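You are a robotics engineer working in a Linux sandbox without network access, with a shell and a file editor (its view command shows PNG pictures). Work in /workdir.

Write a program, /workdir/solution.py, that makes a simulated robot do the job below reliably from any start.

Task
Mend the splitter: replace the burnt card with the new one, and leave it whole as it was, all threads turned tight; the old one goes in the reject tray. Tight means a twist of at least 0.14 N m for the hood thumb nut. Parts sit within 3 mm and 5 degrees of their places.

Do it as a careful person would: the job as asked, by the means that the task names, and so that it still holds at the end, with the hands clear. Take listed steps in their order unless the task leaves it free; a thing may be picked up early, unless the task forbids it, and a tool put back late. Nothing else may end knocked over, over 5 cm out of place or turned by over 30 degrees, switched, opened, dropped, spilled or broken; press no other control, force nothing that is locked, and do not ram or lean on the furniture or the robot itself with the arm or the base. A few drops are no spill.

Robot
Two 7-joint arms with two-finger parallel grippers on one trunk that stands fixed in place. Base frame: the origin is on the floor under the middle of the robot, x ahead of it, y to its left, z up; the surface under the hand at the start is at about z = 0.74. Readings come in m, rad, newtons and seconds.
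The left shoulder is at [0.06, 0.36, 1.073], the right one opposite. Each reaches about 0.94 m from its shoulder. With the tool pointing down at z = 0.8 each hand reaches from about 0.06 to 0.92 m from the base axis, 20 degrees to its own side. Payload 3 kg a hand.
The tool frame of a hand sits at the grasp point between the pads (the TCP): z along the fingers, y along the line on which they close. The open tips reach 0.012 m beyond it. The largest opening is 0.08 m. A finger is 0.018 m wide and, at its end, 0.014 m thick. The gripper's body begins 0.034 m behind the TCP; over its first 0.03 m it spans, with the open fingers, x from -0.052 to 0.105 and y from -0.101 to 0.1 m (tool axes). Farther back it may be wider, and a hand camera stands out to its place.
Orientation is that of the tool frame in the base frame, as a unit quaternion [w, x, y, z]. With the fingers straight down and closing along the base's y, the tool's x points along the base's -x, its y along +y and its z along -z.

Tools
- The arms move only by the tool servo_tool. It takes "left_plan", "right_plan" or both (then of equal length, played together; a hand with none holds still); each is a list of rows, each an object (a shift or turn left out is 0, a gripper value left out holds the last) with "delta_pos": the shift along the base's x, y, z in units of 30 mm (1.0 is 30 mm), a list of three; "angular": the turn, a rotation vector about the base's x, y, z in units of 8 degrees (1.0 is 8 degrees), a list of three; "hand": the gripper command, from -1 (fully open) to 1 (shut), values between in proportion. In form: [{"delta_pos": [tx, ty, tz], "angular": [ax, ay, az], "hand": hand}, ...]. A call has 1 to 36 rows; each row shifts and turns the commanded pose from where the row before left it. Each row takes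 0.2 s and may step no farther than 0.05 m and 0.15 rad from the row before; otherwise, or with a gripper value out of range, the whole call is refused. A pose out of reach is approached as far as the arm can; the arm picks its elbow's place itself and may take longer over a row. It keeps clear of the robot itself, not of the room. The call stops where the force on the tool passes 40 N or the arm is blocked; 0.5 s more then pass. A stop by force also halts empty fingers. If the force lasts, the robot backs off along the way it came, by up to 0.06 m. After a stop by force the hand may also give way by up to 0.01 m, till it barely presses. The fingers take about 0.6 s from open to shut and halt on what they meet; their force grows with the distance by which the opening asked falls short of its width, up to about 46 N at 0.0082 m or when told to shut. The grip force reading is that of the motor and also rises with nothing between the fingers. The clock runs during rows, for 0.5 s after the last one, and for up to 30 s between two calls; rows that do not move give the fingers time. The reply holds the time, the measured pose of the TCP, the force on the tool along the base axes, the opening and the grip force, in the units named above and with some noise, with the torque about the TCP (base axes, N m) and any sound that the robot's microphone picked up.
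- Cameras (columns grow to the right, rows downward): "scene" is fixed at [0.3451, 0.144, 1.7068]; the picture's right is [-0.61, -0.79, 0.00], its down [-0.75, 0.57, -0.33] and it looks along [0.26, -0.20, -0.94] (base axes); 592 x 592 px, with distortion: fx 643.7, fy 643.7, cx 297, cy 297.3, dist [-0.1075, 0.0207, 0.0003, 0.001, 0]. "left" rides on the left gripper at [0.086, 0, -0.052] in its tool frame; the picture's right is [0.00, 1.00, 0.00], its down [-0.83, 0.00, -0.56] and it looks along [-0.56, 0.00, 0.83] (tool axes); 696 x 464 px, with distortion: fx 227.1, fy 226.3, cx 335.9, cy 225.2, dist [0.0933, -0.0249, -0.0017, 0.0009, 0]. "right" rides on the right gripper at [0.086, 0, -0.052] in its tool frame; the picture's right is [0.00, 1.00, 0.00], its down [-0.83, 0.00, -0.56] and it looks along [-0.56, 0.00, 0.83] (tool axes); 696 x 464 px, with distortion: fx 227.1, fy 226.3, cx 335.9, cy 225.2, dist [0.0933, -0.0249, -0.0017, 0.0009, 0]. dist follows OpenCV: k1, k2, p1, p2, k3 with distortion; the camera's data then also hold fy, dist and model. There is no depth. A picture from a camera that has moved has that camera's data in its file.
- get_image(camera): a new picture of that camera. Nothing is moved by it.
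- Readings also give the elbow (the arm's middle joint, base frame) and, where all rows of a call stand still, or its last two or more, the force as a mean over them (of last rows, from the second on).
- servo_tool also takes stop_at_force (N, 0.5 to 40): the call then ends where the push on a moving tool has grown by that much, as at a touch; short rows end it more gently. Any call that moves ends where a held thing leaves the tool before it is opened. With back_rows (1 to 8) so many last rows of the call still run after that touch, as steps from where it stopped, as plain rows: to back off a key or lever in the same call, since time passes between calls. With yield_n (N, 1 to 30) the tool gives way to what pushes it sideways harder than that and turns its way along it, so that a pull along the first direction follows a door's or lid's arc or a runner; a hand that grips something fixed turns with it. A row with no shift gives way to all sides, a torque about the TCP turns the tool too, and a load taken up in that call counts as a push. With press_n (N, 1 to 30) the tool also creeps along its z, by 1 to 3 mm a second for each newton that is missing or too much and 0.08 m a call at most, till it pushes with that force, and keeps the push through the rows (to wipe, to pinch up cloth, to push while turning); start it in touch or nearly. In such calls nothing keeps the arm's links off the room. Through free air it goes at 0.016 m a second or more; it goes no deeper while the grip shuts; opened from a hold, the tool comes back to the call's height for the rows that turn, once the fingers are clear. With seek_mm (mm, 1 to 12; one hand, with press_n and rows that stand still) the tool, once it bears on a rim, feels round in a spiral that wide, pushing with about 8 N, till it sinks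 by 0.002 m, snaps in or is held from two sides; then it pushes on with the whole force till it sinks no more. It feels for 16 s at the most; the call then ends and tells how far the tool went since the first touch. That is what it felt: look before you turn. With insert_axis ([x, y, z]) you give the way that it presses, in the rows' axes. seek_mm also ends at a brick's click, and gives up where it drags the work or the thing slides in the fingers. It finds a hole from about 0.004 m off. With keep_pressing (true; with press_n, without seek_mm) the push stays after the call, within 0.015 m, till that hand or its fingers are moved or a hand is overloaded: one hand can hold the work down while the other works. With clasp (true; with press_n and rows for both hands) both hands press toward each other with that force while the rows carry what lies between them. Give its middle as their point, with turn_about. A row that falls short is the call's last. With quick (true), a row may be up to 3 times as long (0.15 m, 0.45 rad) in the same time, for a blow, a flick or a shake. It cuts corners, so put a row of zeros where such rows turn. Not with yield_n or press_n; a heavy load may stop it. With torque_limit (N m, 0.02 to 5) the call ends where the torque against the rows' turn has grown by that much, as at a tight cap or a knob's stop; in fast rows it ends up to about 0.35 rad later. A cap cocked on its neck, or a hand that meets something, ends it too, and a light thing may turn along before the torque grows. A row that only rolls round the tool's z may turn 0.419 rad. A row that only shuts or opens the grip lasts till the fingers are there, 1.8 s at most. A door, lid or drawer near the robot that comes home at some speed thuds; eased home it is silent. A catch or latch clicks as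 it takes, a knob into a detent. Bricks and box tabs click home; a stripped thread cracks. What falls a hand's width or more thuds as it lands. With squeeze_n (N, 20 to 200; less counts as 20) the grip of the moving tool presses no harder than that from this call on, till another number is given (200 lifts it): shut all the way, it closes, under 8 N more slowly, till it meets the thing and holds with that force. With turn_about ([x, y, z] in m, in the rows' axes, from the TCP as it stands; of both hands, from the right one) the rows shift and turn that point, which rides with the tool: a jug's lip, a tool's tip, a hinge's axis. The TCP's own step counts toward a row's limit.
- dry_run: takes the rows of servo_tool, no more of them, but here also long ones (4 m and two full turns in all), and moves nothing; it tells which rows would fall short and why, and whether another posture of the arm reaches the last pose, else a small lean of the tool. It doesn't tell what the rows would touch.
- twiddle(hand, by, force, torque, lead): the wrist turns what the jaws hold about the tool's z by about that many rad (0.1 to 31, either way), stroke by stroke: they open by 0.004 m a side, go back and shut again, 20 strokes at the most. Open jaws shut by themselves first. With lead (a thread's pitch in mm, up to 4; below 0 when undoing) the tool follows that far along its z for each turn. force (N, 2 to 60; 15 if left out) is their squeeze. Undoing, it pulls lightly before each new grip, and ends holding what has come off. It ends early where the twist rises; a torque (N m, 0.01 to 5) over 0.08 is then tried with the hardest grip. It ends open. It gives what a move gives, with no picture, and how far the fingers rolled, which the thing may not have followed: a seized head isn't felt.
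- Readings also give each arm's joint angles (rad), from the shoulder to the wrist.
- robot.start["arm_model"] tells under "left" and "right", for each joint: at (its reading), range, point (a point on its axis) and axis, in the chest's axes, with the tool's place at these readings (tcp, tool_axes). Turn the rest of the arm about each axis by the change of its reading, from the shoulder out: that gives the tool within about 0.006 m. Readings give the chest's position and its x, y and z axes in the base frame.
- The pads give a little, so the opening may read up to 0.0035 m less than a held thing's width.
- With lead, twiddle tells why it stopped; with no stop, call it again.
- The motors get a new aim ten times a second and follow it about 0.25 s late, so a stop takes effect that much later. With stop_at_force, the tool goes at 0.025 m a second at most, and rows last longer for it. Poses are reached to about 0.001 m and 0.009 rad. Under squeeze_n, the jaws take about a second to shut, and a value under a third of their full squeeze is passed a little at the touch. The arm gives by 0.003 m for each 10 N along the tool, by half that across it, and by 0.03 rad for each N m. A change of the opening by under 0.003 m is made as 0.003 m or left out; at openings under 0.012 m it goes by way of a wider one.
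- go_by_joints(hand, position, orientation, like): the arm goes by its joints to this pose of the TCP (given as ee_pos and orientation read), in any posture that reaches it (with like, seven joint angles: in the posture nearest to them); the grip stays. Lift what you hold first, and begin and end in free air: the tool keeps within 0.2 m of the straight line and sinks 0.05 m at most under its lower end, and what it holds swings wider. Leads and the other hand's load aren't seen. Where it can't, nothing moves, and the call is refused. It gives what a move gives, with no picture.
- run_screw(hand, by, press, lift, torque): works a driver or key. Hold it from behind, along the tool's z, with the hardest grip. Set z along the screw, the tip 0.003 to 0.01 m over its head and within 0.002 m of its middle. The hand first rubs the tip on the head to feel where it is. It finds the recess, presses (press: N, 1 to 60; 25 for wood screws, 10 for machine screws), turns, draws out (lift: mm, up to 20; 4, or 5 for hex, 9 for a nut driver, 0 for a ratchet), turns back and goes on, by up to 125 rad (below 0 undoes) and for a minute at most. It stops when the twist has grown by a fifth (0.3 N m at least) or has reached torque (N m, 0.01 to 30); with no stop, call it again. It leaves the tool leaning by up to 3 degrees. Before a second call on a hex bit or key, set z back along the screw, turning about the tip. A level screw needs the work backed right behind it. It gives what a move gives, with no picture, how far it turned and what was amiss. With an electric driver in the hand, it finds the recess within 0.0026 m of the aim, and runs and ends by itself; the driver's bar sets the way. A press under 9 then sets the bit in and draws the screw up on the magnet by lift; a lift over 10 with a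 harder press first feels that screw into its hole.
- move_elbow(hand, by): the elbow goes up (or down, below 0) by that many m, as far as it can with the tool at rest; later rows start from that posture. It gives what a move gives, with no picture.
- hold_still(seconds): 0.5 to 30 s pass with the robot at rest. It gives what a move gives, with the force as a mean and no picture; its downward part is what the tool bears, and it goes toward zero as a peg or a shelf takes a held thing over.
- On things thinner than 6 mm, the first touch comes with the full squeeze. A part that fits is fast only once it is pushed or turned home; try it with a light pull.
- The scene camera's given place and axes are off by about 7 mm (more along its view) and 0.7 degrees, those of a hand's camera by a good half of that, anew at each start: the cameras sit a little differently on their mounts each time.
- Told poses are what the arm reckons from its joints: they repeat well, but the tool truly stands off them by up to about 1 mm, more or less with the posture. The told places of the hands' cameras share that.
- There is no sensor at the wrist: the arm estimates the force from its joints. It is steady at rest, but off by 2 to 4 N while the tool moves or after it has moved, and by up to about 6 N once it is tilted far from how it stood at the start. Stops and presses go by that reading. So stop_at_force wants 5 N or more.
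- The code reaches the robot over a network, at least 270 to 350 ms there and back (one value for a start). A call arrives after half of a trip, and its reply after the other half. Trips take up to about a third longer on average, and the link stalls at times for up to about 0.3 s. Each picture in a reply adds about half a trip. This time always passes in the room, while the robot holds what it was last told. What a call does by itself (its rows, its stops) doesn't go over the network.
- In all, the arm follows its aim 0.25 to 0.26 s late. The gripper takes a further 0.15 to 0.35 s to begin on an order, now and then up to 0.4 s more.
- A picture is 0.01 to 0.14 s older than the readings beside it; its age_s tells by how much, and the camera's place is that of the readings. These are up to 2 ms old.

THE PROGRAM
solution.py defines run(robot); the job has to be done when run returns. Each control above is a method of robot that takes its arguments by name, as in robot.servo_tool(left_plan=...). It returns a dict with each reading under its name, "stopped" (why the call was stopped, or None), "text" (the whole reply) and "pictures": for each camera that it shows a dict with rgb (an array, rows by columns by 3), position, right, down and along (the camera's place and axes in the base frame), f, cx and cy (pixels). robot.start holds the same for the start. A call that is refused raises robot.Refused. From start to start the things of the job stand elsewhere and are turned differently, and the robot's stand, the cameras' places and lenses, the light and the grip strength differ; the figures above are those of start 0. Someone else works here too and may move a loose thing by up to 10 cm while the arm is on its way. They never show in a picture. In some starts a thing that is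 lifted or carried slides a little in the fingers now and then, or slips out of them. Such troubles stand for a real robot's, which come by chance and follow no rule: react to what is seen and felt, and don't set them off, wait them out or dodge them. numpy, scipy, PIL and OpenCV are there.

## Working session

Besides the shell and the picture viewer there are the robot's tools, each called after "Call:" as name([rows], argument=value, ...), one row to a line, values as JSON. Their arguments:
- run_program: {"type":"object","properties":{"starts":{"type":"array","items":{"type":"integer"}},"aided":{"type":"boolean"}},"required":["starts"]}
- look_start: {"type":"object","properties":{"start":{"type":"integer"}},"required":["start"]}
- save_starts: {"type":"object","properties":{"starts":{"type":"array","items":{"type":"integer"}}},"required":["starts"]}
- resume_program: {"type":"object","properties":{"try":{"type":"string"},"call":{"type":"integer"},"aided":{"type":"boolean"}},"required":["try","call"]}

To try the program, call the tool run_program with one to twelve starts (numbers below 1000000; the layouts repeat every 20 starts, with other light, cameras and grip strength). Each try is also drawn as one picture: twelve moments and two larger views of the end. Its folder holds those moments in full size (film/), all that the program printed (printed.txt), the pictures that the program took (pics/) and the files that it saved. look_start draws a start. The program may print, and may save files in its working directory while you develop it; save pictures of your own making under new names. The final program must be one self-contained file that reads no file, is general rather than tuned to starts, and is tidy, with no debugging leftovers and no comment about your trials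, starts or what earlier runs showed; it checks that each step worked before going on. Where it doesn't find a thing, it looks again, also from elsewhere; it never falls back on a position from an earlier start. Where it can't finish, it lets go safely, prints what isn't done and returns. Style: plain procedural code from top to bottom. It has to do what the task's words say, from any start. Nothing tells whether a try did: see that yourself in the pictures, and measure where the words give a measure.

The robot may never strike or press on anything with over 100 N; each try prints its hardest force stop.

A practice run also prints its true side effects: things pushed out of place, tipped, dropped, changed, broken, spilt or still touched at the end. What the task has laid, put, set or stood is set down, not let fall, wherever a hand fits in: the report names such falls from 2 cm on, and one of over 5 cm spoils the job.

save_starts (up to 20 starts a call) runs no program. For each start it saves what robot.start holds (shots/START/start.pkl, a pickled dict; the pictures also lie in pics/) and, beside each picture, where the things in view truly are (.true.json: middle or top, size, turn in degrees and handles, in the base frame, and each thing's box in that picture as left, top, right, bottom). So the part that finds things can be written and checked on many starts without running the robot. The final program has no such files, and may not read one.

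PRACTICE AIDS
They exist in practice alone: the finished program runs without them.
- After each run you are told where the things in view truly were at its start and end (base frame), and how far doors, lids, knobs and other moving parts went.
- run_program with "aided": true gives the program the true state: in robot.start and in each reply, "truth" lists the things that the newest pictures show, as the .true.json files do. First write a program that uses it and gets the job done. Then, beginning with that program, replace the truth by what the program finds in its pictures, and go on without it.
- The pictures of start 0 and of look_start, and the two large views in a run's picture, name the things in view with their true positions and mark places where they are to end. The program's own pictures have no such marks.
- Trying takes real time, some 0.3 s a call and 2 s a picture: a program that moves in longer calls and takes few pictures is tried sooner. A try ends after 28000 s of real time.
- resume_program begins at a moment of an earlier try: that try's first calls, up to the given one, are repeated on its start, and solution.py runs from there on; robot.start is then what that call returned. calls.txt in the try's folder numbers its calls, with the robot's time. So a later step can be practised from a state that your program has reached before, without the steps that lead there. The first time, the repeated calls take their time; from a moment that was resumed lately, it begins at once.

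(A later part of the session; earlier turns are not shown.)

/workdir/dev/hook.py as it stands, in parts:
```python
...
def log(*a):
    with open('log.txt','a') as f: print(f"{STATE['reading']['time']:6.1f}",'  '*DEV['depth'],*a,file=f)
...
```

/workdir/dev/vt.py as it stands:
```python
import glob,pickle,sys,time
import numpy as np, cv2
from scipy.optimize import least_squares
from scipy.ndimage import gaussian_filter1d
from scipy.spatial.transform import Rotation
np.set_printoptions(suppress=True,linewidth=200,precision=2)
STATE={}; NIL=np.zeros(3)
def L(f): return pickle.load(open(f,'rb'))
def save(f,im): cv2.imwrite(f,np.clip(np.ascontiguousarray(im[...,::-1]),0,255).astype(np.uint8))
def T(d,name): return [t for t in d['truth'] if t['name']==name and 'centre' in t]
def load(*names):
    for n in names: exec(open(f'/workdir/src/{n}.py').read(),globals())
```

Call:
run_program(starts=[101,102,103,104,105,106,107,108,109,110,111,112], aided=true)

```text
start 101: the program ran to its end; ended at 842 s after 423 calls; force stops 0; side effects: none; picture: runs/022_start101/film.png
truly, at the start (base frame, m): card hood middle [0.665, 0.12, 0.821], turned -90.0 degrees; card middle [0.63, -0.043, 0.777], turned -90.0 degrees; hood thumb nut middle [0.665, 0.176, 0.852], turned -90.0 degrees; hood thumb nut middle [0.665, 0.064, 0.852], turned -90.0 degrees; reject tray top [0.627, -0.141, 0.755], turned -129.0 degrees; reject tray middle [0.627, -0.141, 0.762], turned -129.0 degrees; splitter chassis middle [0.663, 0.12, 0.802], turned -90.0 degrees; repair board middle [0.675, 0.12, 0.751], turned -90.0 degrees
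truly, at the end (base frame, m): card hood middle [0.666, 0.121, 0.821], turned -92.0 degrees; hood thumb nut middle [0.667, 0.176, 0.852], turned -24.0 degrees; hood thumb nut middle [0.664, 0.064, 0.852], turned -32.0 degrees; burnt card middle [0.633, -0.143, 0.759], turned -174.0 degrees; reject tray top [0.628, -0.142, 0.755], turned -129.0 degrees; reject tray middle [0.628, -0.142, 0.762], turned -129.0 degrees; splitter chassis middle [0.664, 0.12, 0.802], turned -92.0 degrees
The splitter is mended.

start 102: the program ran to its end; ended at 826 s after 422 calls; force stops 0; side effects: none; picture: runs/022_start102/film.png
truly, at the start (base frame, m): card hood middle [0.615, 0.12, 0.821], turned -90.0 degrees; card middle [0.58, -0.043, 0.777], turned -90.0 degrees; hood thumb nut middle [0.615, 0.176, 0.852], turned -90.0 degrees; hood thumb nut middle [0.615, 0.064, 0.852], turned -90.0 degrees; reject tray top [0.655, -0.135, 0.755], turned -90.0 degrees; splitter chassis middle [0.613, 0.12, 0.802], turned -90.0 degrees; reject tray middle [0.655, -0.135, 0.762], turned -90.0 degrees; repair board middle [0.625, 0.12, 0.751], turned -90.0 degrees; splitter leaflet middle [0.861, 0.069, 0.873], turned -93.0 degrees
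truly, at the end (base frame, m): card hood middle [0.616, 0.119, 0.821], turned -90.0 degrees; hood thumb nut middle [0.616, 0.176, 0.852], turned -20.0 degrees; hood thumb nut middle [0.615, 0.064, 0.852], turned -19.0 degrees; burnt card middle [0.659, -0.137, 0.759], turned -179.0 degrees; reject tray top [0.656, -0.136, 0.755], turned -90.0 degrees; reject tray middle [0.656, -0.136, 0.762], turned -90.0 degrees; splitter chassis middle [0.614, 0.12, 0.802], turned -90.0 degrees; repair board middle [0.625, 0.119, 0.751], turned -90.0 degrees
The splitter is mended.

start 103: the program ran to its end; ended at 843 s after 423 calls; force stops 0; side effects: none; picture: runs/022_start103/film.png
truly, at the start (base frame, m): card hood middle [0.615, 0.12, 0.821], turned -90.0 degrees; card middle [0.58, -0.043, 0.777], turned -90.0 degrees; hood thumb nut middle [0.615, 0.176, 0.852], turned -90.0 degrees; hood thumb nut middle [0.615, 0.064, 0.852], turned -90.0 degrees; reject tray top [0.655, -0.135, 0.755], turned -90.0 degrees; reject tray middle [0.655, -0.135, 0.762], turned -90.0 degrees; splitter chassis middle [0.613, 0.12, 0.802], turned -90.0 degrees; repair board middle [0.625, 0.12, 0.751], turned -90.0 degrees
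truly, at the end (base frame, m): card hood middle [0.616, 0.121, 0.821], turned -91.0 degrees; hood thumb nut middle [0.616, 0.177, 0.852], turned -19.0 degrees; hood thumb nut middle [0.614, 0.065, 0.852], turned -17.0 degrees; burnt card middle [0.662, -0.135, 0.759], turned -179.0 degrees; reject tray top [0.656, -0.134, 0.755], turned -90.0 degrees; reject tray middle [0.656, -0.134, 0.762], turned -90.0 degrees; splitter chassis middle [0.613, 0.121, 0.802], turned -91.0 degrees; repair board middle [0.625, 0.121, 0.751], turned -90.0 degrees
The splitter is mended.

start 104: the program ran to its end; ended at 832 s after 421 calls; force stops 1, the hardest at 40 N; side effects: none; picture: runs/022_start104/film.png
truly, at the start (base frame, m): card hood middle [0.615, 0.12, 0.821], turned -90.0 degrees; card middle [0.58, -0.043, 0.777], turned -90.0 degrees; hood thumb nut middle [0.615, 0.176, 0.852], turned -90.0 degrees; hood thumb nut middle [0.615, 0.064, 0.852], turned -90.0 degrees; reject tray top [0.572, -0.122, 0.755], turned -157.0 degrees; reject tray middle [0.572, -0.122, 0.762], turned -157.0 degrees; splitter chassis middle [0.613, 0.12, 0.802], turned -90.0 degrees; repair board middle [0.625, 0.12, 0.751], turned -90.0 degrees
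truly, at the end (base frame, m): card hood middle [0.617, 0.119, 0.821], turned -91.0 degrees; hood thumb nut middle [0.617, 0.176, 0.852], turned -23.0 degrees; hood thumb nut middle [0.616, 0.064, 0.852], turned -22.0 degrees; burnt card middle [0.579, -0.124, 0.759], turned -177.0 degrees; reject tray top [0.573, -0.122, 0.755], turned -157.0 degrees; reject tray middle [0.573, -0.122, 0.762], turned -157.0 degrees; splitter chassis middle [0.615, 0.12, 0.802], turned -91.0 degrees; repair board middle [0.626, 0.12, 0.751], turned -90.0 degrees
The splitter is mended.

start 105: the program ran to its end; ended at 816 s after 421 calls; force stops 1, the hardest at 40 N; side effects: none; picture: runs/022_start105/film.png
truly, at the start (base frame, m): card hood middle [0.615, 0.07, 0.821], turned -90.0 degrees; card middle [0.58, -0.093, 0.777], turned -90.0 degrees; hood thumb nut middle [0.615, 0.126, 0.852], turned -90.0 degrees; hood thumb nut middle [0.615, 0.014, 0.852], turned -90.0 degrees; reject tray top [0.574, -0.162, 0.755], turned 178.0 degrees; splitter chassis middle [0.613, 0.07, 0.802], turned -90.0 degrees; reject tray middle [0.574, -0.162, 0.762], turned 178.0 degrees; repair board middle [0.625, 0.07, 0.751], turned -90.0 degrees; splitter leaflet middle [0.862, 0.094, 0.873], turned -85.0 degrees
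truly, at the end (base frame, m): card hood middle [0.615, 0.07, 0.821], turned -90.0 degrees; hood thumb nut middle [0.615, 0.126, 0.852], turned -18.0 degrees; hood thumb nut middle [0.615, 0.014, 0.852], turned -18.0 degrees; burnt card middle [0.582, -0.162, 0.759], turned -179.0 degrees; reject tray top [0.574, -0.162, 0.755], turned 178.0 degrees; reject tray middle [0.574, -0.162, 0.762], turned 178.0 degrees; splitter chassis middle [0.613, 0.07, 0.802], turned -90.0 degrees
The splitter is mended.

start 106: the program ran to its end; ended at 864 s after 422 calls; force stops 0; side effects: none; picture: runs/022_start106/film.png
truly, at the start (base frame, m): card hood middle [0.665, 0.12, 0.821], turned -90.0 degrees; card middle [0.63, -0.043, 0.777], turned -90.0 degrees; hood thumb nut middle [0.665, 0.176, 0.852], turned -90.0 degrees; hood thumb nut middle [0.665, 0.064, 0.852], turned -90.0 degrees; reject tray top [0.626, -0.135, 0.755], turned 177.0 degrees; splitter chassis middle [0.663, 0.12, 0.802], turned -90.0 degrees; reject tray middle [0.626, -0.135, 0.762], turned 177.0 degrees; repair board middle [0.675, 0.12, 0.751], turned -90.0 degrees; splitter leaflet middle [0.917, 0.155, 0.873], turned -83.0 degrees
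truly, at the end (base frame, m): card hood middle [0.663, 0.119, 0.821], turned -91.0 degrees; hood thumb nut middle [0.664, 0.176, 0.852], turned -19.0 degrees; hood thumb nut middle [0.663, 0.064, 0.852], turned -17.0 degrees; burnt card middle [0.631, -0.135, 0.759], turned -179.0 degrees; reject tray top [0.626, -0.135, 0.755], turned 177.0 degrees; reject tray middle [0.626, -0.135, 0.762], turned 177.0 degrees; splitter chassis middle [0.662, 0.12, 0.802], turned -91.0 degrees
The splitter is mended.

start 107: the program ran to its end; ended at 862 s after 423 calls; force stops 0; side effects: none; picture: runs/022_start107/film.png
truly, at the start (base frame, m): card hood middle [0.665, 0.12, 0.821], turned -90.0 degrees; card middle [0.63, -0.043, 0.777], turned -90.0 degrees; hood thumb nut middle [0.665, 0.176, 0.852], turned -90.0 degrees; hood thumb nut middle [0.665, 0.064, 0.852], turned -90.0 degrees; reject tray top [0.705, -0.135, 0.755], turned -90.0 degrees; splitter chassis middle [0.663, 0.12, 0.802], turned -90.0 degrees; repair board middle [0.675, 0.12, 0.751], turned -90.0 degrees; reject tray middle [0.705, -0.135, 0.762], turned -90.0 degrees
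truly, at the end (base frame, m): card hood middle [0.665, 0.12, 0.821], turned -93.0 degrees; hood thumb nut middle [0.667, 0.176, 0.852], turned -20.0 degrees; hood thumb nut middle [0.662, 0.064, 0.852], turned -14.0 degrees; burnt card middle [0.711, -0.133, 0.759], turned -180.0 degrees; reject tray top [0.706, -0.134, 0.755], turned -90.0 degrees; splitter chassis middle [0.663, 0.12, 0.802], turned -93.0 degrees; reject tray middle [0.706, -0.134, 0.762], turned -90.0 degrees
The splitter is mended.

start 108: the program ran to its end; ended at 864 s after 422 calls; force stops 0; side effects: none; picture: runs/022_start108/film.png
truly, at the start (base frame, m): card hood middle [0.615, 0.12, 0.821], turned -90.0 degrees; card middle [0.58, -0.043, 0.777], turned -90.0 degrees; hood thumb nut middle [0.615, 0.176, 0.852], turned -90.0 degrees; hood thumb nut middle [0.615, 0.064, 0.852], turned -90.0 degrees; reject tray top [0.655, -0.135, 0.755], turned -90.0 degrees; splitter chassis middle [0.613, 0.12, 0.802], turned -90.0 degrees; repair board middle [0.625, 0.12, 0.751], turned -90.0 degrees; reject tray middle [0.655, -0.135, 0.762], turned -90.0 degrees; splitter leaflet middle [0.863, 0.182, 0.873], turned -94.0 degrees
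truly, at the end (base frame, m): card hood middle [0.614, 0.121, 0.821], turned -92.0 degrees; hood thumb nut middle [0.615, 0.177, 0.852], turned -20.0 degrees; hood thumb nut middle [0.611, 0.065, 0.852], turned -13.0 degrees; burnt card middle [0.66, -0.133, 0.759], turned -179.0 degrees; reject tray top [0.656, -0.134, 0.755], turned -90.0 degrees; reject tray middle [0.656, -0.134, 0.762], turned -90.0 degrees; splitter chassis middle [0.612, 0.121, 0.802], turned -92.0 degrees; repair board middle [0.626, 0.121, 0.751], turned -90.0 degrees
The splitter is mended.

start 109: the program ran to its end; ended at 825 s after 422 calls; force stops 0; side effects: none; picture: runs/022_start109/film.png
truly, at the start (base frame, m): card hood middle [0.615, 0.12, 0.821], turned -90.0 degrees; card middle [0.58, -0.043, 0.777], turned -90.0 degrees; hood thumb nut middle [0.615, 0.176, 0.852], turned -90.0 degrees; hood thumb nut middle [0.615, 0.064, 0.852], turned -90.0 degrees; reject tray top [0.655, -0.135, 0.755], turned -90.0 degrees; reject tray middle [0.655, -0.135, 0.762], turned -90.0 degrees; splitter chassis middle [0.613, 0.12, 0.802], turned -90.0 degrees; repair board middle [0.625, 0.12, 0.751], turned -90.0 degrees
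truly, at the end (base frame, m): card hood middle [0.615, 0.12, 0.821], turned -92.0 degrees; hood thumb nut middle [0.616, 0.176, 0.852], turned -20.0 degrees; hood thumb nut middle [0.613, 0.064, 0.852], turned -16.0 degrees; burnt card middle [0.66, -0.134, 0.759], turned -179.0 degrees; reject tray top [0.656, -0.134, 0.755], turned -90.0 degrees; reject tray middle [0.656, -0.134, 0.762], turned -90.0 degrees; splitter chassis middle [0.613, 0.12, 0.802], turned -92.0 degrees; repair board middle [0.626, 0.121, 0.751], turned -90.0 degrees
The splitter is mended.

start 110: the program ran to its end; ended at 823 s after 423 calls; force stops 0; side effects: none; picture: runs/022_start110/film.png
truly, at the start (base frame, m): card hood middle [0.615, 0.12, 0.821], turned -90.0 degrees; card middle [0.58, -0.043, 0.777], turned -90.0 degrees; hood thumb nut middle [0.615, 0.176, 0.852], turned -90.0 degrees; hood thumb nut middle [0.615, 0.064, 0.852], turned -90.0 degrees; reject tray top [0.655, -0.135, 0.755], turned -90.0 degrees; reject tray middle [0.655, -0.135, 0.762], turned -90.0 degrees; splitter chassis middle [0.613, 0.12, 0.802], turned -90.0 degrees; repair board middle [0.625, 0.12, 0.751], turned -90.0 degrees; splitter leaflet middle [0.847, 0.111, 0.873], turned -89.0 degrees
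truly, at the end (base frame, m): card hood middle [0.612, 0.121, 0.821], turned -92.0 degrees; hood thumb nut middle [0.613, 0.177, 0.852], turned -27.0 degrees; hood thumb nut middle [0.61, 0.065, 0.852], turned -5.0 degrees; burnt card middle [0.66, -0.133, 0.759], turned -179.0 degrees; reject tray top [0.655, -0.134, 0.755], turned -90.0 degrees; splitter chassis middle [0.61, 0.121, 0.802], turned -92.0 degrees; reject tray middle [0.655, -0.134, 0.762], turned -90.0 degrees; repair board middle [0.625, 0.121, 0.751], turned -90.0 degrees
The splitter is mended.

start 111: the program ran to its end; ended at 864 s after 438 calls; force stops 0; side effects: none; picture: runs/022_start111/film.png
truly, at the start (base frame, m): card hood middle [0.615, 0.12, 0.821], turned -90.0 degrees; card middle [0.58, -0.043, 0.777], turned -90.0 degrees; hood thumb nut middle [0.615, 0.176, 0.852], turned -90.0 degrees; hood thumb nut middle [0.615, 0.064, 0.852], turned -90.0 degrees; reject tray top [0.655, -0.135, 0.755], turned -90.0 degrees; reject tray middle [0.655, -0.135, 0.762], turned -90.0 degrees; splitter chassis middle [0.613, 0.12, 0.802], turned -90.0 degrees; repair board middle [0.625, 0.12, 0.751], turned -90.0 degrees; splitter leaflet middle [0.864, 0.122, 0.873], turned -95.0 degrees; notebook middle [0.95, -0.37, 0.746], turned -98.0 degrees
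truly, at the end (base frame, m): card hood middle [0.614, 0.121, 0.821], turned -91.0 degrees; hood thumb nut middle [0.615, 0.177, 0.852], turned -24.0 degrees; hood thumb nut middle [0.614, 0.065, 0.852], turned -22.0 degrees; burnt card middle [0.659, -0.136, 0.759], turned -178.0 degrees; reject tray top [0.655, -0.135, 0.755], turned -90.0 degrees; reject tray middle [0.655, -0.135, 0.762], turned -90.0 degrees; splitter chassis middle [0.613, 0.121, 0.802], turned -91.0 degrees; repair board middle [0.625, 0.12, 0.751], turned -90.0 degrees
The splitter is mended.

start 112: the program ran to its end; ended at 871 s after 421 calls; force stops 0; side effects: none; picture: runs/022_start112/film.png
truly, at the start (base frame, m): card hood middle [0.715, 0.07, 0.821], turned -90.0 degrees; card middle [0.68, -0.093, 0.777], turned -90.0 degrees; hood thumb nut middle [0.715, 0.126, 0.852], turned -90.0 degrees; hood thumb nut middle [0.715, 0.014, 0.852], turned -90.0 degrees; reject tray top [0.755, -0.185, 0.755], turned -90.0 degrees; reject tray middle [0.755, -0.185, 0.762], turned -90.0 degrees; splitter chassis middle [0.713, 0.07, 0.802], turned -90.0 degrees; repair board middle [0.725, 0.07, 0.751], turned -90.0 degrees
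truly, at the end (base frame, m): card hood middle [0.713, 0.069, 0.821], turned -91.0 degrees; hood thumb nut middle [0.715, 0.125, 0.852], turned -26.0 degrees; hood thumb nut middle [0.713, 0.013, 0.852], turned -10.0 degrees; burnt card middle [0.76, -0.183, 0.759], turned -179.0 degrees; reject tray top [0.755, -0.186, 0.755], turned -90.0 degrees
The splitter is mended.
```

```bash
cd /workdir; cat > dev/sumlog.py <<'EOF'
import sys,glob,re
run=sys.argv[1]
NORM=dict(pick_nut=2,start_nut=2,pick_hood=2,lower_hood=1,pick_spare=1,push_card=1)
for d in sorted(glob.glob(f'/workdir/runs/{run}_start*'),key=lambda d:int(d.split('start')[-1])):
    L=open(d+'/log.txt').read().split('\n')
    c=lambda s:sum(s in l for l in L)
    print(d.split('start')[-1],{k:c('> '+k+' ') for k in NORM if c('> '+k+' ')!=NORM[k]} or '','undo',*[l.split('-> ')[1].split()[0] for l in L if '< undo_nut' in l],''.join(l.split('-> ')[1][0] for l in L if '= is_tight' in l),*[l.split('-> ')[1].split()[0][-2:] for l in L if '= nut_gap' in l],*[f'{k}:{c(k)}' for k in('seek_mm','ELBOW') if c(k)])
    for i,l in enumerate(L):
        if 'SLIPPED' in l or 'FULL' in l or 'crack' in l or 'out of reach' in l or 'blocked' in l or ('lower ' in l and '-> False' in l) or ('thud' in l):
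            print('    ',re.sub(r'\s+',' ',re.sub(r'F=.*?Mz=\S+','',l)).replace('; the commanded pose is now the measured one','')[:330 if 'FULL' in l else 150])
            nx=[x for x in L[i:i+12] if ' pic ' in x]
            if nx: print('        ',re.sub(r'.*?\]','',nx[0],1)[:130])
EOF
python dev/sumlog.py 022
```

```text
101  undo 9 9 TT 06 07
102  undo 9 9 TT 07 09
103  undo 9 9 TT 05 06
104  undo 9 9 TT 03 02
      212.1 FULL ['stopped in row 13 (left hand): the force on the tool passed its limit at 40 N (the readings are from after the stop)']
          nut[556, 289, 756]y85t0 chassis[614, 120, 802]y-90t0
105  undo 9 9 TT 03 03
      634.6 FULL ['stopped in row 12 (left hand): the force on the tool passed its limit at 40 N (the readings are from after the stop)']
106  undo 9 9 TT 05 05 seek_mm:1
107  undo 9 9 TT 06 06
108  undo 9 9 TT 03 04
109  undo 9 9 TT 03 02
110  undo 9 9 TT 02 03
111  undo 9 9 TT 04 03
      547.9 SLIPPED l p=[553.5 291.5 790.1]r[ 0.1 -0.1 -90. ] w=0.0 g=40.8 [] call 290
          nut[613, 259, 756]y77t0
112  undo 9 9 TT 07 05 ELBOW:7/workdir/dev/sumlog.py:12: DeprecationWarning: 'count' is passed as positional argument
  if nx: print('        ',re.sub(r'.*?\]','',nx[0],1)[:130])
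```

```bash
cd /workdir; grep ELBOW runs/022_start112/log.txt | cut -c1-120 | head -4; python - <<'EOF'
exec(open('dev/vt.py').read()); import json
c=json.load(open('start0/pics/000_scene.json')); 
A=np.array([c['right'],c['down'],c['along']]).T; e=np.array(c['position'])
def ray(u,v,z):
    K=np.array([[c['f'],0,c['cx']],[0,c['fy'],c['cy']],[0,0,1.]]); x,y=cv2.undistortPoints(np.array([[[u,v]]],float),K,np.array(c['dist'],float))[0,0]
    d=A@[x,y,1]; return np.round(e+d*(z-e[2])/d[2],3)
print(ray(291,166,.742),ray(222,1,1.003),ray(87,325,.742),ray(0,140,1.003))
print('table edge',ray(300,530,.74),ray(590,305,.74))
EOF
```

```text
 407.3    ELBOW right [0.349, -0.2279, 1.1481] [713.2  69.5 845.8]r[ 0.3 -0.2 -0.5]
 408.6    ELBOW right [0.3491, -0.224, 1.14] [712.6  70.1 837.7]r[-0.2  0.3 -0.5]
 410.0    ELBOW right [0.3491, -0.224, 1.14] [712.8  69.7 837.7]r[-0.2  0.3 -0.5]
 411.9    ELBOW right [0.348, -0.225, 1.146] [712.4  70.1 849.6]r[-0.2  0.3 -0.5]
[ 0.81 -0.2   0.74] [ 0.96 -0.19  1.  ] [0.78 0.23 0.74] [0.95 0.17 1.  ]
table edge [0.33 0.15 0.74] [ 0.31 -0.43  0.74]
```

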